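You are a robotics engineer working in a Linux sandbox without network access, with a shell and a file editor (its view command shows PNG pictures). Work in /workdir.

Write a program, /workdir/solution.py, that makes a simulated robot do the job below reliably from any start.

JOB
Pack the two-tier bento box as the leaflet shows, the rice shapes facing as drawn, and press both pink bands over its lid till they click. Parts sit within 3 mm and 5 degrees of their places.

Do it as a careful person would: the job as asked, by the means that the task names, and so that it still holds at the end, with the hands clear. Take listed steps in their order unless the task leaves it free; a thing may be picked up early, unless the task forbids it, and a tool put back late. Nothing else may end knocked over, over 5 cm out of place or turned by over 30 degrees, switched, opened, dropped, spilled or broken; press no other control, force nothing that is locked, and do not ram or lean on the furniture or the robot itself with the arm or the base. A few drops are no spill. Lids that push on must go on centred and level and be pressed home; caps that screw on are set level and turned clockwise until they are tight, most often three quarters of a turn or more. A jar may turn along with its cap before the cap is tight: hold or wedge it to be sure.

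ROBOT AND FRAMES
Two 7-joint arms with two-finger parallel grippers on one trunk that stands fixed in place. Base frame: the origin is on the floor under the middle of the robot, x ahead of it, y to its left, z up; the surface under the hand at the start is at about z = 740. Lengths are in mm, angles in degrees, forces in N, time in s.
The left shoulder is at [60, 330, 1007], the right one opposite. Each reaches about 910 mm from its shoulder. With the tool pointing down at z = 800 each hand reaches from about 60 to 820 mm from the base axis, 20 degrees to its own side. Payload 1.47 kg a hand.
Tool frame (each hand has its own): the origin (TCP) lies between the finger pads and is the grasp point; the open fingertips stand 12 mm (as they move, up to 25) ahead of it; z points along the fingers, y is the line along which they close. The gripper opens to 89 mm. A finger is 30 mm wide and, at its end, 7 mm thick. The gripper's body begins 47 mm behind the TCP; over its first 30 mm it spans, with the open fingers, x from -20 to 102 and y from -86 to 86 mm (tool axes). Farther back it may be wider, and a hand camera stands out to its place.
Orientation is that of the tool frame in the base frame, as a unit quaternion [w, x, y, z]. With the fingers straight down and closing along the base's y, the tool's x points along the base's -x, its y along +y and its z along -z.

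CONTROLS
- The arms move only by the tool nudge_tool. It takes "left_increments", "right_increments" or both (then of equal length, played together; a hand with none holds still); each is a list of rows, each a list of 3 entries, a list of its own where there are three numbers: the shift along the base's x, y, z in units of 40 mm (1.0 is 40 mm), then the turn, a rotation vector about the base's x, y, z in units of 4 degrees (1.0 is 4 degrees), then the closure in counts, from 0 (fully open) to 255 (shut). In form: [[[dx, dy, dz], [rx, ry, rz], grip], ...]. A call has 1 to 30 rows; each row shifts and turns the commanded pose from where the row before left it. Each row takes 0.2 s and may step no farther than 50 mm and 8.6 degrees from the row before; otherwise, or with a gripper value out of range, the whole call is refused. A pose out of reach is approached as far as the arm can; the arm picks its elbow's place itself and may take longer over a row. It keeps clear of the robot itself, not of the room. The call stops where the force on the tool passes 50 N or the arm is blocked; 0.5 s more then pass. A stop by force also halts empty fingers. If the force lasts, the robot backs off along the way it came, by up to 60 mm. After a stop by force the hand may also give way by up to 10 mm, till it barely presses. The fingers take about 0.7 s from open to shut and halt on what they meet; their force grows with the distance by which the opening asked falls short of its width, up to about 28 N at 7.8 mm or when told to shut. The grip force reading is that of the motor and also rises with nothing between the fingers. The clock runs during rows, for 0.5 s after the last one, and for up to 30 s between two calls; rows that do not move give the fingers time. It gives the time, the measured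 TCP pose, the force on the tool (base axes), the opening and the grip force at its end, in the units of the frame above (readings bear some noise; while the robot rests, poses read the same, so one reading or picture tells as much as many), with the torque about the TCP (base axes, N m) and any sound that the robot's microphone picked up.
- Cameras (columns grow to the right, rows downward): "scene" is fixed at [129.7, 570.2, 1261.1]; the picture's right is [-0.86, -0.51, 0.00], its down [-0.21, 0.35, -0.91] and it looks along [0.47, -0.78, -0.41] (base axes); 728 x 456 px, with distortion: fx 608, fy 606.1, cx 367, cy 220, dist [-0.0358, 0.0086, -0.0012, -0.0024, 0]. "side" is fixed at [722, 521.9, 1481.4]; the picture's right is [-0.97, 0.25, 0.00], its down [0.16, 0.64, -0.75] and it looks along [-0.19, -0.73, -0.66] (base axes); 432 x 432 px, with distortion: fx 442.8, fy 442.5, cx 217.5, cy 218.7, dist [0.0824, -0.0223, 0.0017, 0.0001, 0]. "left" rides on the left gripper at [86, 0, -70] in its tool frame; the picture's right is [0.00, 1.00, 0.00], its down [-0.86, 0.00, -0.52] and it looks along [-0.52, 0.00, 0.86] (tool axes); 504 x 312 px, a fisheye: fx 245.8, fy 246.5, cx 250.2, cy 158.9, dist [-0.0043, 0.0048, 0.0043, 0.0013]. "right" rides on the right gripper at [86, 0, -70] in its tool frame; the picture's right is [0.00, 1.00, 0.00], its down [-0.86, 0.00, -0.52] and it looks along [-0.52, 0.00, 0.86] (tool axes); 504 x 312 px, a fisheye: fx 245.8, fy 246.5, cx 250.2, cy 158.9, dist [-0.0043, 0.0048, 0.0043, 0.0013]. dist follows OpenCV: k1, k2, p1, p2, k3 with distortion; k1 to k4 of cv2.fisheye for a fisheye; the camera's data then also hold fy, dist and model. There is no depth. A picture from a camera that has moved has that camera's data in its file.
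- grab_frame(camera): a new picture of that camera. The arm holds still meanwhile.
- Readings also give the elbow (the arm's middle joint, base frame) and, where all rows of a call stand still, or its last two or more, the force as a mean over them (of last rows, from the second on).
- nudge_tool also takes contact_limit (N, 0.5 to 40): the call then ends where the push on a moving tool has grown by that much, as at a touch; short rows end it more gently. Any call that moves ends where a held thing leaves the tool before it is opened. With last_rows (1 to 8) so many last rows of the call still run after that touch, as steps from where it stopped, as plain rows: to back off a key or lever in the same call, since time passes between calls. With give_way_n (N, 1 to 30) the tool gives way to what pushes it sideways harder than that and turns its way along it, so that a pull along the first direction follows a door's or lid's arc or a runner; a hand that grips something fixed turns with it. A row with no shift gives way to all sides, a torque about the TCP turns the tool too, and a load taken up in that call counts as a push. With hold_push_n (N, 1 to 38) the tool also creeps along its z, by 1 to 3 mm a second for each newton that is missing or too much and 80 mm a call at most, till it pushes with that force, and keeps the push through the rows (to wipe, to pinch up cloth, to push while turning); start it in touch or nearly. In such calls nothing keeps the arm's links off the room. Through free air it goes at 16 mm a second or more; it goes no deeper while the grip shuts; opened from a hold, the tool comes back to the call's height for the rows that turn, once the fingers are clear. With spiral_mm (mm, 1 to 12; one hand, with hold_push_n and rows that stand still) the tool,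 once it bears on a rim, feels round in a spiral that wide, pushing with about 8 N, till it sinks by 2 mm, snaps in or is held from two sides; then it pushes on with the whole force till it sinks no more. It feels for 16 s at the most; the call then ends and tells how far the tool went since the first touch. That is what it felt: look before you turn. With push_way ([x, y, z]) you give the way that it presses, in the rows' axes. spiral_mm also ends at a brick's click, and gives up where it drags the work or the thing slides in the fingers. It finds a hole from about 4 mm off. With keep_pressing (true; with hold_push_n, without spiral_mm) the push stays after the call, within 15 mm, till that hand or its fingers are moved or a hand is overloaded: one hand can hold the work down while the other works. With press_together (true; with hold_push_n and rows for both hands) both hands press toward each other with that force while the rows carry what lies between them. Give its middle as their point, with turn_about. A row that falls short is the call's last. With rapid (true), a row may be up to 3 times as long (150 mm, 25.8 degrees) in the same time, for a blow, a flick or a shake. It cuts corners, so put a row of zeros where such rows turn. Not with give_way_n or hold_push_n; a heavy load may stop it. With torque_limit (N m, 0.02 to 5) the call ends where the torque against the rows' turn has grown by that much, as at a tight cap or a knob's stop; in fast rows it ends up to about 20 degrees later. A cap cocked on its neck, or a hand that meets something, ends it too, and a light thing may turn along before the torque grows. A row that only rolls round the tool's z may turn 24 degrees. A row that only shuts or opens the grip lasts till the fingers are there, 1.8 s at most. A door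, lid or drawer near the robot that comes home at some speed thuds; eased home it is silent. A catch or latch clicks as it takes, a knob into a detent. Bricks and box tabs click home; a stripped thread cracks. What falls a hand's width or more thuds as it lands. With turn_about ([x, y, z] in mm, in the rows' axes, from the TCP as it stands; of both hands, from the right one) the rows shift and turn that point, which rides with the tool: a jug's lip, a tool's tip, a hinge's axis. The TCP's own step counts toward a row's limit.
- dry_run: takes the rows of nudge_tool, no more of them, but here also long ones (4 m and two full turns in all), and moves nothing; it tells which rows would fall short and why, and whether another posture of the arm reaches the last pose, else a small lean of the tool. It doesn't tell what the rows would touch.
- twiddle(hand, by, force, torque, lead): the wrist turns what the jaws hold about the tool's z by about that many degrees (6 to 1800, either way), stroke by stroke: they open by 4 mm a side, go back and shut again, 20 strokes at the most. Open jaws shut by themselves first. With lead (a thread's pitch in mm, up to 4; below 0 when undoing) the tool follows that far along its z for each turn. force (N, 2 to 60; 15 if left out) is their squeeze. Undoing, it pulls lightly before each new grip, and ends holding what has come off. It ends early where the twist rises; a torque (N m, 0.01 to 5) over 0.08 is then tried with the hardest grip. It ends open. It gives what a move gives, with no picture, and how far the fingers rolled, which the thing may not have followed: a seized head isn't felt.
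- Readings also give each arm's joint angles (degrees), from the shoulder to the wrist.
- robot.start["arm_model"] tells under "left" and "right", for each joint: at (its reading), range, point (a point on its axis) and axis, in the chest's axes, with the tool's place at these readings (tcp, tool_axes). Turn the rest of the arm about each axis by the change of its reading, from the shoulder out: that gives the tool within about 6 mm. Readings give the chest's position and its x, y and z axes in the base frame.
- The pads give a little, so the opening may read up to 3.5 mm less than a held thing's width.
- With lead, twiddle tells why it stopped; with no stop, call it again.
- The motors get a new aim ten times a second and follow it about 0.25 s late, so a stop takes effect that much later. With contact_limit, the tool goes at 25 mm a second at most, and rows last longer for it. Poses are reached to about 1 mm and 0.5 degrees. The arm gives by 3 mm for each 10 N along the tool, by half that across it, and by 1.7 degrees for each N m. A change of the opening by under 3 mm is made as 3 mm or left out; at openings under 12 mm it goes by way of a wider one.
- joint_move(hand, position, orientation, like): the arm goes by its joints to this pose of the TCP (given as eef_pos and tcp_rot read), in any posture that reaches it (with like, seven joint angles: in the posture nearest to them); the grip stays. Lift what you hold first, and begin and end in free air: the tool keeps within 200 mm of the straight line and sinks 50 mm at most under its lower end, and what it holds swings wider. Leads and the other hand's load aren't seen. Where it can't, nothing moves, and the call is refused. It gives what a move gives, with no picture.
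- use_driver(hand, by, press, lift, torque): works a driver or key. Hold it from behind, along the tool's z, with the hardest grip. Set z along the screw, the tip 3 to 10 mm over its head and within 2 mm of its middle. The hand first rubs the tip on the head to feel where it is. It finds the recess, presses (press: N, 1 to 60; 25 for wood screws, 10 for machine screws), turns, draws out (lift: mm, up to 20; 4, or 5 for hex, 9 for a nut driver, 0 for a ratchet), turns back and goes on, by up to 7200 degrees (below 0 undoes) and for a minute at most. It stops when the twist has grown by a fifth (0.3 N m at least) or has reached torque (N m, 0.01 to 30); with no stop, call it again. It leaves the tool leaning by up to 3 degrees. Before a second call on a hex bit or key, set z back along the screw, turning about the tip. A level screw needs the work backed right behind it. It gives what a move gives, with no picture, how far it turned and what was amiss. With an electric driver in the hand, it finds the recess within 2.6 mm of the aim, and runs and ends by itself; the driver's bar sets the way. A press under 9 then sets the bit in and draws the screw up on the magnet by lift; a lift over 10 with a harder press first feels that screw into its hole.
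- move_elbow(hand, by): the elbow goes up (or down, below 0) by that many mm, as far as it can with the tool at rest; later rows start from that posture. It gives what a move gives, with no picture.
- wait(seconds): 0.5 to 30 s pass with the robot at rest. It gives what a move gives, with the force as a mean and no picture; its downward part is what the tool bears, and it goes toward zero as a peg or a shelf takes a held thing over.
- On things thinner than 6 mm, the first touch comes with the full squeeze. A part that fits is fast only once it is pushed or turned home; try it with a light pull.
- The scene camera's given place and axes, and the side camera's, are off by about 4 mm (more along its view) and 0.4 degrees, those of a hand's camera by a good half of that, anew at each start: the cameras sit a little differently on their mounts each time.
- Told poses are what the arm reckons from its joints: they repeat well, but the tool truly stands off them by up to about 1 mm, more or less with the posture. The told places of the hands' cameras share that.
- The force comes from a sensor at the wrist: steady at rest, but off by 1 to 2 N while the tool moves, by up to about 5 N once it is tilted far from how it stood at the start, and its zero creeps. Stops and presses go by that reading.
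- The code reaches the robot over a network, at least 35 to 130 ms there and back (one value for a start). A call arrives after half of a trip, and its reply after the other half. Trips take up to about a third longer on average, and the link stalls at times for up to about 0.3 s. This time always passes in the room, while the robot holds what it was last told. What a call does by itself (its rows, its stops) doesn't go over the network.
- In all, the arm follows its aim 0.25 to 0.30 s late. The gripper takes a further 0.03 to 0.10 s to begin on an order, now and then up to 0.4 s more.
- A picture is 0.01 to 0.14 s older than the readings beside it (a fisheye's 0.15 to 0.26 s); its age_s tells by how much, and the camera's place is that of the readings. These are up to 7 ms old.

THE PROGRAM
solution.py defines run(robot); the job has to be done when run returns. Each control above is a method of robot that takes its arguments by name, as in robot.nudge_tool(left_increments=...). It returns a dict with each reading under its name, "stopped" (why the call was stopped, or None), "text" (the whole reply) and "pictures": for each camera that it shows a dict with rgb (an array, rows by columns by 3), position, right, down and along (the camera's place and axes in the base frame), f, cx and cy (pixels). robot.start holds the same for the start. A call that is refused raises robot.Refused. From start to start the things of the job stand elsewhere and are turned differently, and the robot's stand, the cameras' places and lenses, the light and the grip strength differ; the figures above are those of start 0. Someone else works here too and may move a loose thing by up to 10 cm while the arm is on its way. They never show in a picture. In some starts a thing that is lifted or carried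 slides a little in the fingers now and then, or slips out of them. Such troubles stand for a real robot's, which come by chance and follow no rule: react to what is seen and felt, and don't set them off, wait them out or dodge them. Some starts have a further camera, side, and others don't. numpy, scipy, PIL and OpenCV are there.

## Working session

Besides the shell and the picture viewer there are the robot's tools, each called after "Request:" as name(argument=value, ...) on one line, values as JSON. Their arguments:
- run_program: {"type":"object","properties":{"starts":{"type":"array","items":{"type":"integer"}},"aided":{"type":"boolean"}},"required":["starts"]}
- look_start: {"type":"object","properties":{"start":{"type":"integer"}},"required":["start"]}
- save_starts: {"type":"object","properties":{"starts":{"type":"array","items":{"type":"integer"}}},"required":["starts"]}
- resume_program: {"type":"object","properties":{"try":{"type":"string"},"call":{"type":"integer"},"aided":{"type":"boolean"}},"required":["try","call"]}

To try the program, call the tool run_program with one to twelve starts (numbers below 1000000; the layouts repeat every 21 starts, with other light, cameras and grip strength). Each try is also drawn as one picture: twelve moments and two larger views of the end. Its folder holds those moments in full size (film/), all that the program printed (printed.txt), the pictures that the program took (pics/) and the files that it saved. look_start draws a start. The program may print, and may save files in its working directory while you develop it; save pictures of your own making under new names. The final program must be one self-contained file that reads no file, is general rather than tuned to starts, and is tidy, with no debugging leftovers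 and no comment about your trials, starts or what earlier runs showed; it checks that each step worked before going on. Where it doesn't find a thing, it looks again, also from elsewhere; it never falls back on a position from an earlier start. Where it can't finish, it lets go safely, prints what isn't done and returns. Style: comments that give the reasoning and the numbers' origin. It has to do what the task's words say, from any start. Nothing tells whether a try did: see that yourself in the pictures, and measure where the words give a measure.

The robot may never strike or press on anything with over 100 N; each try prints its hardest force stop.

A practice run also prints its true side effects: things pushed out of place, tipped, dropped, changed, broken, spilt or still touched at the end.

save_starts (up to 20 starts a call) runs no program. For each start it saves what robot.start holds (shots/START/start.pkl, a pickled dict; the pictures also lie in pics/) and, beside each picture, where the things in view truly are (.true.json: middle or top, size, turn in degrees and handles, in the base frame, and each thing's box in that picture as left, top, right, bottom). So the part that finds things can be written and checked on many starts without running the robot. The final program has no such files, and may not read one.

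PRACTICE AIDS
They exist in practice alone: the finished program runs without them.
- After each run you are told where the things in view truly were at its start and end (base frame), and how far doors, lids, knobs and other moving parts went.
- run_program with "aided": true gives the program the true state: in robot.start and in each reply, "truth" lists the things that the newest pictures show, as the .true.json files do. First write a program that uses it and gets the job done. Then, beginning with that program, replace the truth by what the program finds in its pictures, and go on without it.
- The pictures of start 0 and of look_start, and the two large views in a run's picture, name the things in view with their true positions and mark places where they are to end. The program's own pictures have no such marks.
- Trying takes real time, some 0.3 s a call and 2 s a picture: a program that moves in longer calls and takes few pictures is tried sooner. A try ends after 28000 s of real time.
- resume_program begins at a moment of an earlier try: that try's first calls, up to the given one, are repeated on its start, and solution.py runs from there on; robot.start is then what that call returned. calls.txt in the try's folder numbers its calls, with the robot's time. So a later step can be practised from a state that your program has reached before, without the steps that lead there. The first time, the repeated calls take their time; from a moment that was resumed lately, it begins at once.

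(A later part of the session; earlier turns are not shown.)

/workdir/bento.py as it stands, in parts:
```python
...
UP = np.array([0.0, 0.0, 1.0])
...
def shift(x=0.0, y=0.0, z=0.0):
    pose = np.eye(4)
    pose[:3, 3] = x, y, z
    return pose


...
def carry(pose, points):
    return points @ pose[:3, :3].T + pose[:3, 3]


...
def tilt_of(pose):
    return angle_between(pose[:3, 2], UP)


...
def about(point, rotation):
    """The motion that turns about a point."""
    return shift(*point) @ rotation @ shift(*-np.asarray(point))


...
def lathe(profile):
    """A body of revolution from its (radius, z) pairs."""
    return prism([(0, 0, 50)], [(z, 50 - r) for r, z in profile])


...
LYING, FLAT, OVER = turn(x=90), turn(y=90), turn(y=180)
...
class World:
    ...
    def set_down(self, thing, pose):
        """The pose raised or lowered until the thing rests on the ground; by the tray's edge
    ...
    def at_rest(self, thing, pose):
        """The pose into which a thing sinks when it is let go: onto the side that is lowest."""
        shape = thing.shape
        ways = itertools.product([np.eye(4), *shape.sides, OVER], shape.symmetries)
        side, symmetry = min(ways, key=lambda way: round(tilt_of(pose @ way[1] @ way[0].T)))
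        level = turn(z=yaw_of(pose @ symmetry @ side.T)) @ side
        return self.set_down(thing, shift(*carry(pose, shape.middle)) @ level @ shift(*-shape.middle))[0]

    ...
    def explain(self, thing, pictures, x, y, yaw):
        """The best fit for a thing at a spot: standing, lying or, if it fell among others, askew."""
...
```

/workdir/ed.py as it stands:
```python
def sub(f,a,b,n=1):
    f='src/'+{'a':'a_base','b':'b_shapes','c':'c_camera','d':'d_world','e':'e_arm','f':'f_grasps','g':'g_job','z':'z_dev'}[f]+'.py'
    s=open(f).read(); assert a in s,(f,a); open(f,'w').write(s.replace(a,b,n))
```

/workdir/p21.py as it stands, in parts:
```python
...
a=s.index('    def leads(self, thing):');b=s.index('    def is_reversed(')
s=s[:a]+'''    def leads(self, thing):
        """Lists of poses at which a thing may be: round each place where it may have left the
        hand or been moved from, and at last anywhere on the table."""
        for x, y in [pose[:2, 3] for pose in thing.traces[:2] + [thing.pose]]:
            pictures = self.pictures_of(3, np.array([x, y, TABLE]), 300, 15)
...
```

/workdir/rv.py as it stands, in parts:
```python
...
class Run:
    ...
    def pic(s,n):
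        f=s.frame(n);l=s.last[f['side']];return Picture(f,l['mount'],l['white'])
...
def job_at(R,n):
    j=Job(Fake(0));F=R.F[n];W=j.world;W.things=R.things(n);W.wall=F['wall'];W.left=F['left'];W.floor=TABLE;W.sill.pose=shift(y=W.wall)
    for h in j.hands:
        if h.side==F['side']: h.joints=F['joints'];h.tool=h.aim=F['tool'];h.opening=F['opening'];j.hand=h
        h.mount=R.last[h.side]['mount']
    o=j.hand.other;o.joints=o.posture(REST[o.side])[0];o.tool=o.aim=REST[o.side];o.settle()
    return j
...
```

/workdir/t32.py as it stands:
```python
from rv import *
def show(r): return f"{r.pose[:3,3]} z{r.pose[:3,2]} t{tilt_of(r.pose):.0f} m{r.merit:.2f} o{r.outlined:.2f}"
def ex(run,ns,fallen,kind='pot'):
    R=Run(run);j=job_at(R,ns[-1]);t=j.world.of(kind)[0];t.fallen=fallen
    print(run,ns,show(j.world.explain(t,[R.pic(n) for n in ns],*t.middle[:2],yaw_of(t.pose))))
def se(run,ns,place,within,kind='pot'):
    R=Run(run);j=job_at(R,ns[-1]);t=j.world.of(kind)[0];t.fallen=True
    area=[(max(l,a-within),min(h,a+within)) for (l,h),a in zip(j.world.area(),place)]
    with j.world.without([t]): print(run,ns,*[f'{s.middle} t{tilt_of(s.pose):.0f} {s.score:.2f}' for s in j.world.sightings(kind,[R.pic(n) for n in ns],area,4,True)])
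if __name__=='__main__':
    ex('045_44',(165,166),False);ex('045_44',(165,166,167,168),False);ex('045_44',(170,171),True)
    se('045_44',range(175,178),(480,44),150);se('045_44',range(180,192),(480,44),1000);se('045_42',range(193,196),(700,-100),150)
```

```bash
cd /workdir && cat > t34.py <<'E'
from t32 import *
import bento
R=Run('045_44');ns=(175,176,177);j=job_at(R,ns[-1]);t=j.world.of('pot')[0];P=[R.pic(n) for n in ns];W=j.world;t.fallen=True
of=bento.fit
def f(thing,start,*a,**k):
    r=of(thing,start,*a,**k);print(start[:3,3],round(tilt_of(start)),len(a[0]),a[2][2],show(r));return r
bento.fit=f
print(show(W.explain(t,P,476,28,0)))
E
OMP_NUM_THREADS=1 python t34.py
```

```text
[476.  28. 740.] 0 3 2.0 [477.7  34.1 741.9] z[0. 0. 1.] t0 m0.09 o0.37
[476.   41.9 752.1] 82 3 2.0 [476.8  43.8 752.7] z[ 0.  -1.   0.1] t82 m0.13 o0.29
[476.  28. 768.] 180 3 2.0 [477.5  32.5 767. ] z[ 0.  0. -1.] t180 m0.37 o0.66
[469.1  40.  752.1] 82 3 2.0 [476.1  43.  753. ] z[ 0.1 -1.   0.1] t82 m0.13 o0.28
[476.  28. 768.] 180 3 2.0 [477.5  32.5 767. ] z[ 0.  0. -1.] t180 m0.37 o0.66
[464.   34.9 752.1] 82 3 2.0 [469.7  38.2 753.4] z[ 0.8 -0.5  0.1] t82 m0.11 o0.22
[476.  28. 768.] 180 3 2.0 [477.5  32.5 767. ] z[ 0.  0. -1.] t180 m0.37 o0.66
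[462.1  28.  752.1] 82 3 2.0 [467.9  33.8 752.5] z[ 1.  -0.2  0.1] t82 m0.15 o0.30
[476.  28. 768.] 180 3 2.0 [477.5  32.5 767. ] z[ 0.  0. -1.] t180 m0.37 o0.66
[464.   21.1 752.1] 82 3 2.0 [469.   29.3 752.3] z[0.9 0.4 0.1] t82 m0.13 o0.26
[476.  28. 768.] 180 3 2.0 [477.5  32.5 767. ] z[ 0.  0. -1.] t180 m0.37 o0.66
[469.1  16.  752.1] 82 3 2.0 [474.5  23.5 753.2] z[0.2 1.  0.1] t82 m0.14 o0.31
[476.  28. 768.] 180 3 2.0 [477.5  32.5 767. ] z[ 0.  0. -1.] t180 m0.37 o0.66
[476.   14.1 752.1] 82 3 2.0 [477.4  23.3 753.5] z[-0.   1.   0.1] t82 m0.15 o0.29
[476.  28. 768.] 180 3 2.0 [477.5  32.5 767. ] z[ 0.  0. -1.] t180 m0.37 o0.66
[482.9  16.  752.1] 82 3 2.0 [483.1  24.8 753.3] z[-0.5  0.9  0.1] t82 m0.13 o0.25
[476.  28. 768.] 180 3 2.0 [477.5  32.5 767. ] z[ 0.  0. -1.] t180 m0.37 o0.66
[488.   21.1 752.1] 82 3 2.0 [486.2  29.6 753.3] z[-0.9  0.4  0.1] t82 m0.13 o0.27
[476.  28. 768.] 180 3 2.0 [477.5  32.5 767. ] z[ 0.  0. -1.] t180 m0.37 o0.66
[489.9  28.  752.1] 82 3 2.0 [487.9  32.3 752.6] z[-1.  -0.   0.1] t82 m0.11 o0.31
[476.  28. 768.] 180 3 2.0 [477.5  32.5 767. ] z[ 0.  0. -1.] t180 m0.37 o0.66
[488.   34.9 752.1] 82 3 2.0 [486.4  37.6 753.2] z[-0.9 -0.4  0.1] t82 m0.10 o0.25
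[476.  28. 768.] 180 3 2.0 [477.5  32.5 767. ] z[ 0.  0. -1.] t180 m0.37 o0.66
[482.9  40.  752.1] 82 3 2.0 [479.4  43.5 752.7] z[-0.1 -1.   0.1] t82 m0.13 o0.31
[476.  28. 768.] 180 3 2.0 [477.5  32.5 767. ] z[ 0.  0. -1.] t180 m0.37 o0.66
[477.7  34.1 740. ] 0 3 10 [477.2  32.9 744.3] z[0.1 0.1 1. ] t7 m0.10 o0.42
[478.1  34.3 740. ] 0 3 0.02 [477.9  34.6 740. ] z[0. 0. 1.] t0 m0.08 o0.35
[477.5  32.5 768. ] 180 3 0.02 [477.5  32.4 768. ] z[ 0.  0. -1.] t180 m0.36 o0.67
[477.5  32.5 768. ] 180 3 0.02 [477.5  32.4 768. ] z[ 0.  0. -1.] t180 m0.36 o0.67
[477.5  32.5 768. ] 180 3 0.02 [477.5  32.4 768. ] z[ 0.  0. -1.] t180 m0.36 o0.67
[477.5  32.5 740. ] 0 3 10 [477.2  32.9 744.4] z[0.1 0.1 1. ] t6 m0.11 o0.42
[478.1  34.2 740. ] 0 3 0.02 [477.8  34.5 740. ] z[0. 0. 1.] t0 m0.08 o0.35
[477.5  32.5 740. ] 0 3 10 [477.2  32.9 744.4] z[0.1 0.1 1. ] t6 m0.11 o0.42
[478.1  34.2 740. ] 0 3 0.02 [477.8  34.5 740. ] z[0. 0. 1.] t0 m0.08 o0.35
[477.5  32.5 740. ] 0 3 10 [477.2  32.9 744.4] z[0.1 0.1 1. ] t6 m0.11 o0.42
[478.1  34.2 740. ] 0 3 0.02 [477.8  34.5 740. ] z[0. 0. 1.] t0 m0.08 o0.35
[477.5  32.4 768. ] z[ 0.  0. -1.] t180 m0.36 o0.67
```

```bash
cd /workdir && cat > p26.py <<'E'
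from ed import sub
sub('d','''        # The pot's gay cap leads the fit, and its dull body may lie on either side of that.
        if thing.kind == 'pot':
            starts += [self.at_rest(thing, start @ about(23 * UP, OVER)) for start in starts if tilt_of(start) > 50]
''','''        # The pot's bright cap leads the fit, and its dull body may be on either side of that or on top.
        if thing.kind == 'pot':
            for start in [start for start in starts if tilt_of(start) > 50]:
                starts.append(self.at_rest(thing, start @ about(23 * UP, OVER)))
                starts += self.set_down(thing, shift(*carry(start, 23 * UP)) @ OVER) * thing.fallen
''')
sub('b',"('sauce', lathe([(12, 0), (12, 18)]))","('sauce', lathe([(12.5, 0), (12.5, 18)]))")
E
python p26.py && sh build.sh && OMP_NUM_THREADS=1 python t32.py; cat src/e_arm.py
```

```text
045_44 (165, 166) [ 738.  -333.1  752.4] z[-0.2  1.   0.1] t82 m0.36 o0.55
045_44 (165, 166, 167, 168) [ 737.6 -333.   752.4] z[-0.1  1.   0.1] t82 m0.37 o0.58
045_44 (170, 171) [476.9  33.8 768. ] z[ 0. -0. -1.] t180 m0.33 o0.63
045_44 range(175, 178) [477.6  28.9 754.3] t82 0.16
045_44 range(180, 192) [535.  -24.6 751.4] t79 0.08 [540.4 -21.2 754.3] t82 0.07 [540.1 -21.8 754.3] t82 0.07
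045_42 range(193, 196) [766.2 -62.1 754. ] t180 0.31


# ----------------------------------------------------------------------------------------- arms
# Links and joint ranges as robot.start['arm_model'] gives them. The left arm counts every other
# joint the other way round. The ranges keep 10 degrees in hand for corrections. The shoulder is
# not turned backward, toward the trunk, and the wrist is not bent backward, since joint_move will
# not take a load through the straight wrist.

SHOULDER = {'left': np.array([60., 330, 1007]), 'right': np.array([60., -330, 1007])}
SENSE = {'left': np.array([-1., 1, -1, 1, -1, 1, -1]), 'right': np.ones(7)}
UPPER_ARM, FOREARM, WRIST = np.array([52.5, 0, 293]), np.array([-77.5, 0, 342.5]), np.array([-76, 0, 246.8])
LOWEST = np.array([-100, -106, -165, 7, -165, 3, -165])
HIGHEST = np.array([100, 108, 165, 171, 165, 168, 165])
HALF_TURN = np.diag([-1., -1, 1])
# Balls of these radii cover the forearm and, with these centres in the tool frame, the hand.
# Toward the wrist the forearm bulges outward, since it holds the wrist from that side.
RADII = np.array([80, 80, 80, 72, 68, 68, 70, 85, 70])
BULGES = (0, 0, 8, 16, 24, 24)
HAND_BALLS = np.array([(0, 0, -170), (30, 0, -90), (0, 0, -30)])
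# A resting hand is out of the other's way and clear of everything.
REST = {'left': shift(320, 380, 1000) @ turn(z=270) @ DOWN, 'right': shift(320, -300, 1000) @ turn(z=270) @ DOWN}


def round_z(angles):
    c, s, o = np.cos(angles), np.sin(angles), np.zeros_like(angles)
    return np.stack([c, -s, o, s, c, o, o, o, o + 1], -1).reshape(-1, 3, 3)


def round_y(angles):
    c, s, o = np.cos(angles), np.sin(angles), np.zeros_like(angles)
    return np.stack([c, o, s, o, o + 1, o, -s, o, c], -1).reshape(-1, 3, 3)


def forward(side, joints):
    """For rows of joint angles: the tool's poses, and the centres of balls that cover the arm."""
    q = np.radians(np.atleast_2d(joints) * SENSE[side]).T
    upper = round_z(q[0]) @ round_y(q[1]) @ round_z(q[2])
    fore = upper @ round_y(q[3])
    flange = fore @ round_z(q[4]) @ round_y(q[5])
    outward = -SENSE[side][0] * flange[:, :, 1]
    elbow = SHOULDER[side] + upper @ UPPER_ARM
    wrist = elbow + fore @ FOREARM
    tools = np.tile(np.eye(4), (len(wrist), 1, 1))
    tools[:, :3, :3], tools[:, :3, 3] = flange @ round_z(q[6]) @ HALF_TURN, wrist + flange @ WRIST
    balls = [elbow + (wrist - elbow) * k / 5 + bulge * outward for k, bulge in enumerate(BULGES)]
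    return tools, np.stack(balls + [tools[:, :3] @ (*centre, 1) for centre in HAND_BALLS], 1)


def postures(side, tool):
    """Joint angles that reach a pose, and how awkward each set is. With the last joint chosen,
    the wrist's place is known and the other six follow in closed form."""
    q7 = np.radians(np.tile(np.arange(-165, 165.1, 1.5), 2))
    flange = tool[:3, :3] @ HALF_TURN @ round_z(-q7)
    reach = tool[:3, 3] - flange @ WRIST - SHOULDER[side]
    a, b = np.linalg.norm(UPPER_ARM), np.linalg.norm(FOREARM)
    bend = ((reach ** 2).sum(1) - a * a - b * b) / (2 * a * b)
    q4 = np.arctan2(*UPPER_ARM[::2]) - np.arctan2(*FOREARM[::2]) + np.arccos(np.clip(bend, -1, 1))
    in_fore, in_flange = round_y(-q4) @ UPPER_ARM + FOREARM, np.einsum('nji,nj->ni', flange, reach)
    pitch = in_fore[:, 2] / np.hypot(in_flange[:, 0], in_flange[:, 2])
    q6 = np.arctan2(-in_flange[:, 0], in_flange[:, 2])
    q6 += np.repeat([1, -1], len(q7) // 2) * np.arccos(np.clip(pitch, -1, 1))
    rolled = flange @ round_y(-q6)
    across = np.einsum('nji,nj->ni', rolled, reach) * np.sign(in_fore[:, :1])
    q5 = np.arctan2(-across[:, 1], across[:, 0])
    upper = rolled @ round_z(-q5) @ round_y(-q4)
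    ahead = np.where((upper[:, :2, 2] * reach[:, :2]).sum(1) >= 0, 1, -1)
    q1, q3 = np.arctan2(*(ahead * upper[:, 1::-1, 2].T)), np.arctan2(ahead * upper[:, 2, 1], -ahead * upper[:, 2, 0])
    joints = np.degrees([q1, ahead * np.arccos(np.clip(upper[:, 2, 2], -1, 1)), q3, q4, q5, q6, q7]).T
    joints[:, 5] = wrap(joints[:, 5] - 45) + 45
    spare = np.minimum(joints - LOWEST, HIGHEST - joints).min(1)
    # Left to itself the arm carries its elbow high over the line from shoulder to wrist. A
    # nearly straight arm is soft and slow to follow.
    elbow = upper @ UPPER_ARM
    level = unit(np.cross(reach, UP))
    aside, over = np.abs((elbow * level).sum(1)), (elbow * unit(np.cross(level, reach))).sum(1)
    awkward = (aside + .5 * (298 - elbow[:, 2]) + 4 * np.maximum(20 - spare, 0) + 1500 * np.maximum(bend - .8, 0))
    good = (np.abs(bend) < .97) & (np.abs(pitch) < 1.0005) & (spare >= 0) & (over > .6 * aside)
    return joints[good] * SENSE[side], awkward[good] / 100


# Counts of the gripper and the openings that they give.
COUNTS = ((252, 0), (230, 7.9), (200, 18.7), (170, 30), (150, 36.7), (130, 43.9), (100, 54), (50, 72), (0, 88.8))
OPEN = 88.8
# Free travel keeps this far from everything.
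MARGIN = 14.0
# Lengths of rows. What slips out flies on at the hand's speed, so a load only goes 60 mm a second.
BRISK, LADEN = 25.0, 12.0
# A load stays 100 mm behind the table's front edge where it can, so that it would not roll off.
FRONT = 320.0


def backed_off(tool, by):
    """The tool drawn back as steeply as it can without its pads touching what is between them."""
    return shift(*by * unit(UP - tool[:3, 1] * tool[2, 1])) @ tool


class Hand:
    def __init__(self, side, robot, world):
        self.side, self.robot, self.world = side, robot, world
        self.other = None
        self.read(robot.start)
        # The pose and the grip that the arm was last told.
        self.aim, self.grip = self.tool, 0
        self.mount, self.white = MOUNT, np.ones(3)
        # The thing in the jaws, its pose in the tool frame, and the opening at which it was gripped.
        self.load = self.held = self.gripped = None
        # Whether it is held from within, and whether a catch was heard since it was gripped.
        self.spreads = self.clicked = False
        self.lens = robot.start['pictures'][side]
        # Postures to which joint_move found no way.
        self.refused = np.zeros((0, 7))
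        self.settle()

    def read(self, reply):
        w, *xyz = reply[f'{self.side}_tcp_rot']
        self.tool = shift(*reply[f'{self.side}_eef_pos'])
        self.tool[:3, :3] = Rotation.from_quat([*xyz, w]).as_matrix()
        self.joints = np.array(reply[f'{self.side}_joint angles'], float)
        self.opening, self.squeeze = reply[f'{self.side}_grip_width'], reply[f'{self.side}_grasp_force']
        self.force = np.array(reply[f'{self.side}_wrist_force'], float)

    def call(self, control, **arguments):
        try:
            reply = getattr(self.robot, control)(**arguments)
        except self.robot.Refused as refusal:
            raise Setback(f'{control} was refused: {refusal}') from refusal
        self.read(reply)
        self.other.read(reply)
        self.clicked |= any(sound in str(reply.get('heard')) for sound in ('snap', 'click'))
        if self.load:
            self.load.pose = self.tool @ self.held
            if 'left the tool' in (reply['stopped'] or ''):
                self.load.traces.insert(0, self.load.pose)
        return reply

    def nudge(self, steps, **options):
        """Plays (shift, rotation vector) pairs as rows. Returns why it stopped short, if it did."""
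        rows = [[(way / 40).tolist(), (spin / 4).tolist(), self.grip] for way, spin in steps]
        return self.call('nudge_tool', **{f'{self.side}_increments': rows}, **options)['stopped']

    def open(self, width):
        counts, widths = zip(*COUNTS)
        grip = round(np.interp(width, widths, counts)) if width else 255
        if grip != self.grip:
            self.grip = grip
            self.nudge(np.zeros((1, 2, 3)))

    def move(self, goal, step, **options):
        """Goes straight to a pose in rows of so many mm. Returns why it stopped short, if it did.
        Rows add up on the pose last told, so that is what they are reckoned from."""
        start, way, spin = self.aim, (goal - self.aim)[:3, 3], rotation_between(self.aim, goal)
        rows = int(max(np.linalg.norm(way) / step, np.linalg.norm(spin) / 5)) + 1
        self.aim = goal
        for done in range(0, rows, 30):
            stopped = self.nudge([(way / rows, spin / rows)] * min(30, rows - done), **options)
            if stopped:
                part = (self.tool - start)[:3, 3] @ way / max(way @ way, 1e-9)
                self.aim = about(start[:3, 3], turn(*spin * np.clip(part, 0, 1))) @ start
                self.aim = shift(*way * part) @ self.aim if "row's line" in stopped else self.tool
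                return stopped
        return None

    def go(self, goal, step=None):
        """A straight move that has to arrive."""
        stopped = self.move(goal, step or (LADEN if self.load else BRISK))
        if stopped or distance(self.tool, goal) > 6:
            raise Setback(f'the {self.side} hand did not get there ({stopped})')

    def frame(self):
        """A picture is up to 0.26 s older than its readings, so the arm rests first."""
        self.call('wait', seconds=.5)
        frame = self.robot.grab_frame(camera=self.side)['pictures'][self.side]
        return dict(frame, tool=self.tool, opening=self.opening)

    def look(self):
        return Picture(self.frame(), self.mount, self.white)

    def set_jaws(self, width):
        """Sets the empty jaws, after backing off from anything that they might close or open on."""
        widths, tools = np.linspace(self.opening, width, 6), [self.aim]
        tools += itertools.takewhile(self.is_near, [backed_off(self.aim, by) for by in (15, 30, 45)])
        best = max(tools, key=lambda tool: min(self.gap(tool, opening, limit=6) for opening in widths))
        if best is not self.aim:
            self.go(best)
        self.open(width)

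    def shut(self, width):
        """The gripper may begin half a second late."""
        self.open(width)
        self.call('wait', seconds=.5)

    def grasp(self, thing, jaws, held):
        self.shut(jaws.grip)
        # Spreading fingers feel nothing.
        spreads = self.spreads = jaws.grip > jaws.width
        for tighter in (.7, 1.4):
            if spreads or self.squeeze > 1.2:
                break
            # The gripper makes no change of under 3 mm. A ball that is held above its middle
            # would pop out of a tighter grip, so it is taken a little lower instead.
            self.open(jaws.grip + 4)
            if thing.kind in BALLS:
                self.go(backed_off(self.aim, -1))
            self.shut(jaws.grip - tighter * (thing.kind not in BALLS))
        if abs(self.opening - jaws.width) > min(4.5, jaws.width / 2) or (self.squeeze < .3 and not spreads):
            self.open(jaws.wide)
            raise Setback(f'the jaws missed the {thing.kind}')
        # The pads centre the thing and turn it square to them; along them it stays where it stood.
        x, _, z = carry(inverse(self.tool), thing.middle) - carry(held, thing.shape.middle)
        self.load, self.held, thing.traces = thing, shift(x, 0, z) @ held, [thing.pose]
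        self.gripped, self.clicked = self.opening, False

    def lost_load(self):
        """Without a hard part the jaws shut. Without food they close a little and stop squeezing.
        Spreading fingers tell nothing, so there the robot's own notice has to do."""
        if self.spreads:
            return len(self.load.traces) > 1
        closed_by = self.gripped - self.opening
        return closed_by > min(6, self.gripped / 2) or closed_by > .4 and self.squeeze < .5

    def release(self, width):
        """The gripper may leave out a change of under 3 mm, and would then keep its hold."""
        self.load = None
        self.shut(width)
        if abs(self.opening - self.gripped) < 1.2:
            self.shut(self.opening + 3.3)

    def press(self):
        """Presses down by about 3 N more with each step until something clicks, eases off again
        and returns whether it did. Under load the arm sags outward by a third of the way that it
        is told down, so each step makes up for that and steers back over the spot."""
        start, spot, self.clicked = self.aim, self.tool[:2, 3], False
        inward = unit(SHOULDER[self.side][:2] - spot)
        for _ in range(20):
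            way = np.r_[.8 * inward + .6 * (spot - self.tool[:2, 3]) + .1 * self.force[:2], -2.5]
            self.aim = shift(*way) @ self.aim
            self.nudge([(way, np.zeros(3))])
            # Catches take up to about 35 N.
            if self.clicked or self.force[2] > 41:
                break
        self.move(start, 5)
        return self.clicked

    def settle(self):
        """Notes where the arm stands, for the other one to keep clear of."""
        self.idle = forward(self.side, self.joints)[1][0]

    def park(self):
        if distance(self.tool, REST[self.side]) > 5:
            self.travel(REST[self.side])
            self.settle()

    def arm_gap(self, balls):
        """For each row of balls, how far the forearm stays from the room, and all from the other arm."""
        apart = np.linalg.norm(balls[:, :, None] - self.other.idle, axis=-1) - RADII - RADII[:, None] - 10
        return np.minimum((self.world.room_gap(balls) - RADII)[:, :6].min(1), apart.min((1, 2)))

    def gap(self, tool, opening=None, ignore=None, limit=MARGIN):
        """How far the hand, with what it holds, stays from everything at a pose."""
        boxes = hand_boxes(round(self.opening if opening is None else opening, 1))
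        gap = self.world.gap(tool, boxes, (ignore, self.load), limit)
        if self.load and ignore is not self.load:
            gap = min(gap, self.world.gap(tool @ self.held, self.load.shape.bounds, (self.load,), limit))
        return gap

    def shunned(self, joints):
        return (np.abs(joints[:, None] - self.refused).max(2) < 10).any(1)

    def posture(self, tool, like=None):
        """The best joint angles for a pose and their cost, or None. If angles to be like are
        given, that counts for more than ease."""
        joints, cost = postures(self.side, tool)
        if len(joints):
            change = np.abs(joints - (self.joints if like is None else like)).max(1)
            cost = cost + change / (300 if like is None else 15)
            gaps = self.arm_gap(forward(self.side, joints)[1])
            cost = np.where((gaps > 5) & ~self.shunned(joints), cost + np.maximum(30 - gaps, 0) / 15, np.inf)
            if cost.min() < np.inf:
                return joints[cost.argmin()], cost.min()
        return None

    def is_near(self, tool):
        """Whether the arm gets to a pose in much the posture that it has, with room to spare."""
        joints, _ = postures(self.side, tool)
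        now, then = forward(self.side, self.joints)[1], forward(self.side, joints)[1]
        # With the upper arm upright, its joints' angles say little; the elbow's place stands for them.
        alike = (np.abs(joints - self.joints)[:, 3:].max(1) < 25) & (np.linalg.norm(then - now, axis=2)[:, 0] < 130)
        return alike.any() and np.median(self.arm_gap(then[alike])) > min(self.arm_gap(now)[0] - 3, 5)

    def waypoints(self, start, end):
        """Cuts a move of the joints into pieces so short that the arm can take no other way."""
        longest = np.array([45, 45, 45, 45, 60, 60, 150]) * (.6 if self.load else 1)
        return np.linspace(start, end, int(max(np.abs(end - start) / longest)) + 2)[1:]

    def way_is_clear(self, start, end, margin, slack):
        """Checks a straight way between two postures. slack: (place, gap) pairs of the journey's
        ends, which may lie closer to things than the margin."""
        if self.shunned(self.waypoints(start, end)).any():
            return False
        rough = forward(self.side, np.linspace(start, end, 9))[0]
        swept = np.abs(np.diff(rough[:, :3] @ (110, 80, 0, 1), axis=0)).sum() + np.abs(end - start).max()
        tools, balls = forward(self.side, np.linspace(start, end, int(swept / 16) + 3))
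        # An arm that starts too near to something may leave, but not come nearer.
        gaps = self.arm_gap(balls)
        if gaps.min() < min(gaps[0] - 3, 0):
            return False
        for tool in tools:
            need = min([margin] + [gap - 1.5 + .15 * np.linalg.norm(tool[:2, 3] - place) for place, gap in slack])
            if self.gap(tool) < need - .01:
                return False
        return True

    def detours(self, start, end):
        """Postures to both sides of the straight way between two, at their height and a little over it."""
        between = np.linspace(start, end, 4)
        tools, found = forward(self.side, between)[0], []
        line = np.linspace(tools[0, :3, 3], tools[-1, :3, 3], 4)
        line[:, 2], across = line[:, 2].max(), unit(np.cross(line[-1] - line[0], UP))
        ways = (0, 20), (0, 70), (-100, 5), (100, 5), (-190, 15), (190, 15)
        for i, (aside, up) in itertools.product(range(4), ways):
            via = shift(*line[i] + aside * across + up * UP - tools[i, :3, 3]) @ tools[i]
            found.append(via[0, 3] > FRONT and self.gap(via) >= MARGIN and self.posture(via, between[i]))
        return [posture[0] for posture in found if posture]

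    def route(self, goal, like=None, margin=MARGIN):
        """Postures that lead to a pose, or None. joint_move heeds no obstacle, so each leg is checked
        here; legs are only checked once they are part of the shortest way that is left."""
        last = self.posture(goal, like)
        if last is None:
            return None
        nodes = [self.joints, last[0]]
        for tool, joints in ((self.tool, self.joints), (goal, last[0])):
            # Ways out: up, back, from under the sill, and to the open air where the wrist can turn over.
            level, aloft = turn(z=yaw_of(tool @ DOWN)) @ DOWN, np.array([450, SHOULDER[self.side][1] * .4, 1020])
            ways = ((0, 0, 60), -90 * tool[:3, 2], (-30, 30, 150), (0, 70, 5), (0, 150, 20), (0, 90, 70),
                    aloft - tool[:3, 3])
            vias = [shift(*way) @ tool for way in ways]
            vias += [shift(*tool[:2, 3] * .85, 1000) @ level, shift(*aloft) @ level]
            nodes += [found[0] for found in (self.posture(via, joints) for via in vias) if found]
        if self.load:
            nodes += self.detours(*nodes[:2])
        nodes = np.array(nodes)
        slack = [(tool[:2, 3], self.gap(tool)) for tool in (self.tool, goal)]
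        cost = (np.abs(nodes[:, None] - nodes) * (1, 1, 1, 1, .6, .6, .4)).max(2) + 15
        if self.load:
            # What falls from high up turns over or rolls far, so a load goes round things rather than over.
            heights = forward(self.side, nodes)[0][:, 2, 3]
            cost += 3 * np.maximum(heights - heights[:2].max() - 15, 0)
        clear = set()
        while True:
            before = dijkstra(cost, indices=0, return_predecessors=True)[1]
            if before[1] < 0:
                return None
            path = [1]
            while path[0]:
                path.insert(0, before[path[0]])
            for leg in zip(path, path[1:]):
                if leg not in clear and not self.way_is_clear(*nodes[list(leg)], margin, slack):
                    cost[leg] = np.inf
                    break
                clear.add(leg)
            else:
                return list(nodes[path])

    def travel(self, goal, then=None):
        """Goes to a pose by the joints, and by another way if joint_move refuses one. It arrives
        in a posture that also suits the pose to which it will then move straight."""
        found = None if then is None else self.posture(then)
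        like = found and found[0]
        for _ in range(4):
            path = self.route(goal, like) or self.route(goal, like, MARGIN / 3)
            if not path:
                break
            if all(self.swing(joints, goal if np.array_equal(joints, path[-1]) else forward(self.side, joints)[0][0])
                   for leg in zip(path, path[1:]) for joints in self.waypoints(*leg)):
                return
        raise Setback(f'the {self.side} arm has no free way')

    def glide(self, joints):
        """Takes the tool, in slow rows, along the way that it would go by the joints."""
        tools = forward(self.side, np.linspace(self.joints, joints, 9))[0]
        rows = int(8 * max(max(distance(a, b) / LADEN, np.linalg.norm(rotation_between(a, b)) / 6)
                           for a, b in zip(tools, tools[1:]))) + 1
        tools = [self.aim, *forward(self.side, np.linspace(self.joints, joints, rows + 1)[1:])[0]]
        steps = [((b - a)[:3, 3], rotation_between(a, b)) for a, b in zip(tools, tools[1:])]
        for done in range(0, rows, 30):
            if stopped := self.nudge(steps[done:done + 30]):
                raise Setback(f'the {self.side} arm stopped on its way ({stopped})')
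        self.aim = tools[-1]

    def swing(self, joints, tool):
        """Returns whether joint_move took the order. It is too quick for a load, so then it only
        sets the elbow right."""
        if self.load:
            self.glide(joints)
        x, y, z, w = Rotation.from_matrix(tool[:3, :3]).as_quat().tolist()
        try:
            stopped = self.call('joint_move', hand=self.side, position=tool[:3, 3].tolist(),
                                orientation=[w, x, y, z], like=joints.tolist())['stopped']
        except Setback:
            self.refused = np.vstack([self.refused, joints])
            return False
        self.aim = self.tool if stopped else tool
        if stopped:
            raise Setback(f'the {self.side} arm stopped on its way ({stopped})')
        return True
```

```bash
cd /workdir && cat src/f_grasps.py
```

```text
# --------------------------------------------------------------------------------------- grasps

# Openings: on the way in, where the pads touch, as asked for to hold, and to let go. Hard parts
# get the full grip. Food gives by 1 to 2 N a millimetre and dents from 7 N on, so it is squeezed
# by 2 to 3 mm.
Jaws = namedtuple('Jaws', 'wide width grip loose')
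# pose: the tool in the thing's frame. packs: whether the thing can be put in its place with it.
Grasp = namedtuple('Grasp', 'pose jaws cost packs')
# The hand stands this far off before it takes a thing and after it has let go.
HOVER = 55.0
# The fingers point down by at least this much: leaning by over 63 degrees, the wrist is among the parts.
STEEPEST = -.45


def grasps(tip, ways, jaws, leans, packs=True, eases=((0, 0),), cost=0.0):
    """Grasps with the fingertips at a point of the thing. Way 0 closes along its y. The hand may
    lean about the closing line, a lean over 0 raising the camera. An ease moves the tips aside
    and up."""
    return [Grasp(shift(*tip) @ turn(z=way) @ shift(z=up) @ turn(y=lean) @ DOWN @ shift(aside, 0, -tip_ahead(jaws.width)),
                  jaws, cost + (lean / 30) ** 2 + abs(aside) / 7 + up / 4, packs)
            for way in ways for lean in leans for aside, up in eases]


def fetching(tip, ways, jaws, ups=(0, 4, 8), cost=0.0):
    """Grasps for getting a thing out of a tight or far place, onto the open table."""
    return grasps(tip, ways, jaws, (0, -15, 15, -24, 24, -33, 33, -45, 45, 57), False,
                  list(itertools.product((0, -6, 6), ups)), cost)


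def laid(side, lying):
    """Grasps that were given for a thing on its side, in the thing's own frame."""
    return [grasp._replace(pose=inverse(side) @ grasp.pose, packs=False) for grasp in lying]


def round_grasps(kind, level, jaws, ups):
    """Fetching grasps for a round part: as it stands, with the tips at a level, and as it lies,
    with the tips 6 mm under its axis."""
    side, = SHAPES[kind].sides
    lying = fetching(carry(side, (level + 4) * UP) - 6 * UP, (90, 270), jaws, (0, 2), cost=1)
    return fetching(level * UP, (0,), jaws, ups) + laid(side, lying)


def rice_grasps(kind):
    """A rice shape is packed with the pads at its front and back. Its sides are nowhere so
    slanted that the pads would slip, so it can be fetched any way round."""
    shape, result = SHAPES[kind], []
    for way in range(0, shape.repeat, 15):
        points = carry(turn(z=-way), shape.corners)
        low, high = points[:, 1].min(), points[:, 1].max()
        # Along the pads, the contacts are where the two outermost parts face each other.
        ends = [points[np.abs(points[:, 1] - end) < .3, 0].mean() for end in (low, high)]
        tip = carry(turn(z=way), np.array([np.mean(ends), (low + high) / 2, 10]))
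        jaws = Jaws(*high - low + np.array([13, 0, -2.2, 6.4]))
        result += fetching(tip, (way,), jaws, cost=abs(ends[0] - ends[1]) / 15)
        if way == 0:
            result += grasps(tip, (0, 180), jaws, (0, -15, 15))
    return result


def lying_grasps(kind):
    """Grasps from above for a slice that lies where the hand cannot lean: by its flat faces, and
    by its widest part if it is a rice shape."""
    shape, result = SHAPES[kind], []
    for side, way in itertools.product(shape.sides, (0, 90) if shape.repeat else (0,)):
        points = carry(turn(z=-way) @ side, shape.corners)
        low, high = points[:, 1].min(), points[:, 1].max()
        level = min(points[np.abs(points[:, 1] - end) < .3, 2].mean() for end in (low, high))
        tip = carry(turn(z=way), np.array([points[:, 0].mean(), (low + high) / 2, level - 4]))
        jaws = Jaws(*high - low + np.array([13, 0, -2.2, 6.4]))
        result += laid(side, fetching(tip, (way, way + 180), jaws, (0, 3) if way else (0, 5, 10), cost=2))
    return result


def upturned(kind, standing):
    """A part's fetching grasps, for when it is upside down."""
    return laid(SHAPES[kind].upside_down, [grasp for grasp in standing if not grasp.packs])


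def wall_grasps(rim):
    """The box or the tier is pinched by the middle of a wall, 15 mm deep."""
    jaws, leans = Jaws(22, 4, 0, 14), (0, -15, 15, -25, 25)
    return (grasps((0, 46, rim - 15), (0, 180), jaws, leans)
            + grasps((85, 0, rim - 15), (90, 270), jaws, leans, cost=.5))


def flat_grasps(level, way, jaws, leans):
    """Grasps of a divider that lies flat, with the fingers' lower corners so far from its foot."""
    corners = [carry(turn(z=way) @ turn(y=lean), np.array([15.5, 0, 0])) for lean in leans]
    return [grasp for lean, corner in zip(leans, corners)
            for grasp in laid(FLAT, grasps((level, 0, -2) - corner, (way,), jaws, (lean,)))]


def ball_grasps(chord, width):
    """Only when a ball is held above its middle do the fingers fit into the tier."""
    return (grasps((0, 0, 16.5), (0,), Jaws(38, width - 2, chord, chord + 3.2), (0,))
            + fetching((0, 0, 8), (0,), Jaws(38, width, width - 2.5, 34), (0, 2)))


GRASPS = {
    'box': wall_grasps(45),
    'tier': wall_grasps(51),
    'lid': grasps((0, 0, 25), (90,), Jaws(66, 48, 0, 58), (0, -15, 15, -25, 25, -35, 35))
    + grasps((0, 0, 25), (0,), Jaws(32, 14, 0, 24), (0, -15, 15, -25, 25)),
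    # The tips must not stand out under the band's 8 mm bar, or they would land on the lid. One
    # that lies is taken by a leg, so far from the bar that the leaning finger passes over it.
    'band': grasps((0, 0, 95), (90,), Jaws(40, 22, 0, 28), (0,))
    + fetching((0, 0, 90), (90,), Jaws(40, 22, 0, 32), (0,))
    + [grasp for y in (-51, 51)
       for grasp in laid(FLAT, grasps((56, y, 3), (0, 180), Jaws(24, 4, 0, 16), (0, 20, -33, 33, 42)))],
    # A divider that lies flat is taken by its ends, with the fingers' corners down on the table,
    # and stood up by leaning the hand over. Taken by its long edges, it can only be laid elsewhere.
    'divider': grasps((0, 0, 22), (90,), Jaws(17, 4, 0, 12), (0, -15, 15, -25, 25, -45, 45), eases=((0, 0), (0, 3)))
    + flat_grasps(25, 0, Jaws(OPEN, 87, 0, OPEN), (52, 56))
    + flat_grasps(16.5, 90, Jaws(45, 33, 0, 42), (0, 20, 45)),
    'heart': rice_grasps('heart'),
    'triangle': rice_grasps('triangle'),
    # There is no room for fingers beside a cup in the tier, so it is packed from within: the
    # leaning fingers dip one corner in and spread.
    'cup': grasps((0, 0, 14), (0,), Jaws(14, 21.5, 24, 14), (36, 49), eases=((15, 0),), cost=-3)
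    + round_grasps('cup', 11, Jaws(52, 39, 37.5, 47), (0, 3)),
    'roll': grasps((0, 0, 19.5), (0,), Jaws(47, 35.3, 33, 37.5), (0,))
    + round_grasps('roll', 11, Jaws(47, 35.3, 33, 42), (0, 4, 8)),
    'pot': grasps((0, 0, 21), (0,), Jaws(42, 29.4, 27.5, 32), (0,))
    + round_grasps('pot', 16, Jaws(42, 29.4, 27.5, 36), (0, 4)),
    'fish cake': grasps((0, 0, 13), (0,), Jaws(46, 33.8, 31, 36), (0,))
    + round_grasps('fish cake', 8, Jaws(46, 33.8, 31, 41), (0, 3, 6)),
    'tomato': ball_grasps(21, 25.8),
    'meatball': ball_grasps(21.6, 26.4),
}
GRASPS.update({kind: GRASPS[kind] + upturned(kind, GRASPS[kind]) + lying_grasps(kind) for kind in SLICES})
GRASPS['cup'] += upturned('cup', fetching(11.5 * UP, (90, 270), Jaws(52, 34.5, 32.5, 46), (0,)))
GRASPS['pot'] += upturned('pot', fetching(18 * UP, (90, 270), Jaws(42, 26, 22.5, 36), (0, 4)))

# What the leaflet shows, in its order. Places are in the holder's frame: x along it to the
# right, y to the back. The tier's compartments are too narrow for the fingers' outer bosses, so
# some food is let go from a small drop, or tilted with its inner edge down and the hand leaning
# away from the wall. A tilted part slides inward as it rights itself, so it is let go farther out.
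# A cup follows the leaning fingers a little as they leave it.
Step = namedtuple('Step', 'kind holder place drop tilt aside', defaults=(1.0, 0, (0, 0)))
STEPS = [
    Step('divider', 'box', (-28.3, 0, 4), 0), Step('divider', 'box', (28.3, 0, 4), 0),
    Step('heart', 'box', (-57, 0, 4)), Step('triangle', 'box', (0, 0, 4)), Step('heart', 'box', (57, 0, 4)),
    Step('tier', 'box', (0, 0, 39), 0),
    Step('divider', 'tier', (-28.3, 0, 10), 0), Step('divider', 'tier', (28.3, 0, 10), 0),
    Step('cup', 'tier', (-57, 21.5, 10), aside=(-.7, .5)), Step('cup', 'tier', (-57, -21.5, 10), aside=(-.7, -.5)),
    Step('meatball', 'tier', (-56.7, 21.5, 11.5), 3.5), Step('tomato', 'tier', (-56.7, -21.5, 11.5), 3.5),
    Step('roll', 'tier', (0, 21.5, 10), 7.5), Step('roll', 'tier', (0, -21.5, 10), 7.5),
    Step('fish cake', 'tier', (57, -21, 10), 1, 20, (0, -2.7)), Step('pot', 'tier', (57, 21, 10), 3.5, 13, (0, .8)),
    Step('lid', 'tier', (0, 0, 45), 0),
    Step('band', 'lid', (-55.3, 0, -74), 0), Step('band', 'lid', (55.3, 0, -74), 0),
]
CUP_OF = {step: STEPS[i - 2] for i, step in enumerate(STEPS) if step.kind in BALLS}
# Points on top of the hard parts at which the fingertips feel whether they are down.
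FEEL = {'divider': [(0, -18, 33), (0, 18, 33)], 'tier': [(-72, -46, 51), (72, 46, 51)],
        'lid': [(-68, -32, 15), (68, 32, 15)], 'band': [(0, 0, 100)]}


def releases(step):
    """The poses, in the holder's frame, at which a step's part may be let go."""
    x, y, z = step.place
    shape = SHAPES[step.kind]
    inner_edge = (x, y - np.sign(y) * shape.radius, z)
    pose = about(inner_edge, turn(x=np.sign(y) * step.tilt)) @ shift(x, y, z)
    pose = shift(*step.aside, step.drop) @ pose
    return [pose @ turn(z=yaw) for yaw in range(0, 360, shape.repeat or (180 if step.tilt else 90))]


def difficulty(hand, tool, opening, closed, thing, tight):
    """What speaks against a hand coming in to a pose and closing there. The boxes round the hand are a little
    generous, so a gap of just under nothing may do, but under the tight one it costs much."""
    if tool[2, 2] > STEEPEST:
        return np.inf
    gap = 8.0
    for by, width in (0, opening), (0, closed), (12, opening), (30, opening), (HOVER, opening):
        gap = min(gap, hand.gap(backed_off(tool, by), width, thing, gap))
        if gap < -.7:
            return np.inf
    hemmed = all(any(hand.gap(shift(*by * way) @ backed_off(tool, HOVER), opening, thing, 8) < 8 for by in (35, 70))
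                 for way in (UP, -tool[:3, 2]))
    low = hand.posture(tool)
    high = low and hand.posture(backed_off(tool, HOVER), low[0])
    cost = (8 - gap) / 4 + 3 * max(tight - gap, 0) + 3 * hemmed + tilt_of(tool @ DOWN) / 40
    return low[1] + cost if high else np.inf


class Carry:
    """How a hand takes a thing and where it lets it go. held: the thing in the tool's frame.
    choice: which of the goals it goes to. goal: the thing's pose on release, which may differ from
    that by a symmetry. If it is packed: the step, and release, the goal in the holder's frame."""

    def __init__(self, hand, thing, jaws, held=None, choice=None, goal=None):
        self.hand, self.thing, self.jaws, self.held, self.choice, self.goal = hand, thing, jaws, held, choice, goal
        self.step = self.release = None
        # Where the thing came from, and how often it was offered to its place.
        self.origin, self.offers = None, 0


def plan_carry(hands, thing, goals, packing):
    """The easiest Carry to one of the goals, or None. hands and goals come with a cost each. A
    grip like one that has failed before costs more. For what has fallen into a tight place,
    the jaws may come in with only 2.5 mm to spare on each side."""
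    best, lowest = None, np.inf
    usable = [grasp for grasp in GRASPS[thing.kind] if grasp.packs == packing or not (packing or thing.kind in FOOD)]
    usable += [grasp._replace(jaws=grasp.jaws._replace(wide=grasp.jaws.width + 5), cost=grasp.cost + 4)
               for grasp in usable if thing.fallen and grasp.jaws.wide > grasp.jaws.width]
    ups, extras = np.array([goal[2] for goal, _ in goals]), np.array([extra for _, extra in goals], float)
    for grasp, (hand, cost) in itertools.product(sorted(usable, key=lambda grasp: grasp.cost), hands):
        cost, choices = cost + grasp.cost, np.flatnonzero(ups @ grasp.pose[:, 2] < STEEPEST)
        if cost + extras[choices].min(initial=np.inf) + 1 >= lowest:
            continue
        helds = [inverse(symmetry @ grasp.pose) for symmetry in thing.shape.symmetries]
        takes = [difficulty(hand, thing.pose @ inverse(held), *grasp.jaws[:2], thing, 2)
                 + 2 * sum(tried.hand is hand and np.abs(tried.held - held)[:3, :3].max() < .3 for tried in thing.tried)
                 for held in helds]
        cost, held, widest = cost + min(takes), helds[np.argmin(takes)], max(grasp.jaws.grip, grasp.jaws.loose)
        for choice in choices:
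            tool, total = goals[choice][0] @ grasp.pose, cost + extras[choice]
            if total + tilt_of(tool @ DOWN) / 40 < lowest:
                total += difficulty(hand, tool, widest, grasp.jaws.width, thing, 0 if packing else 2)
                if total < lowest:
                    best, lowest = Carry(hand, thing, grasp.jaws, held, choice, tool @ held), total
    return best
```

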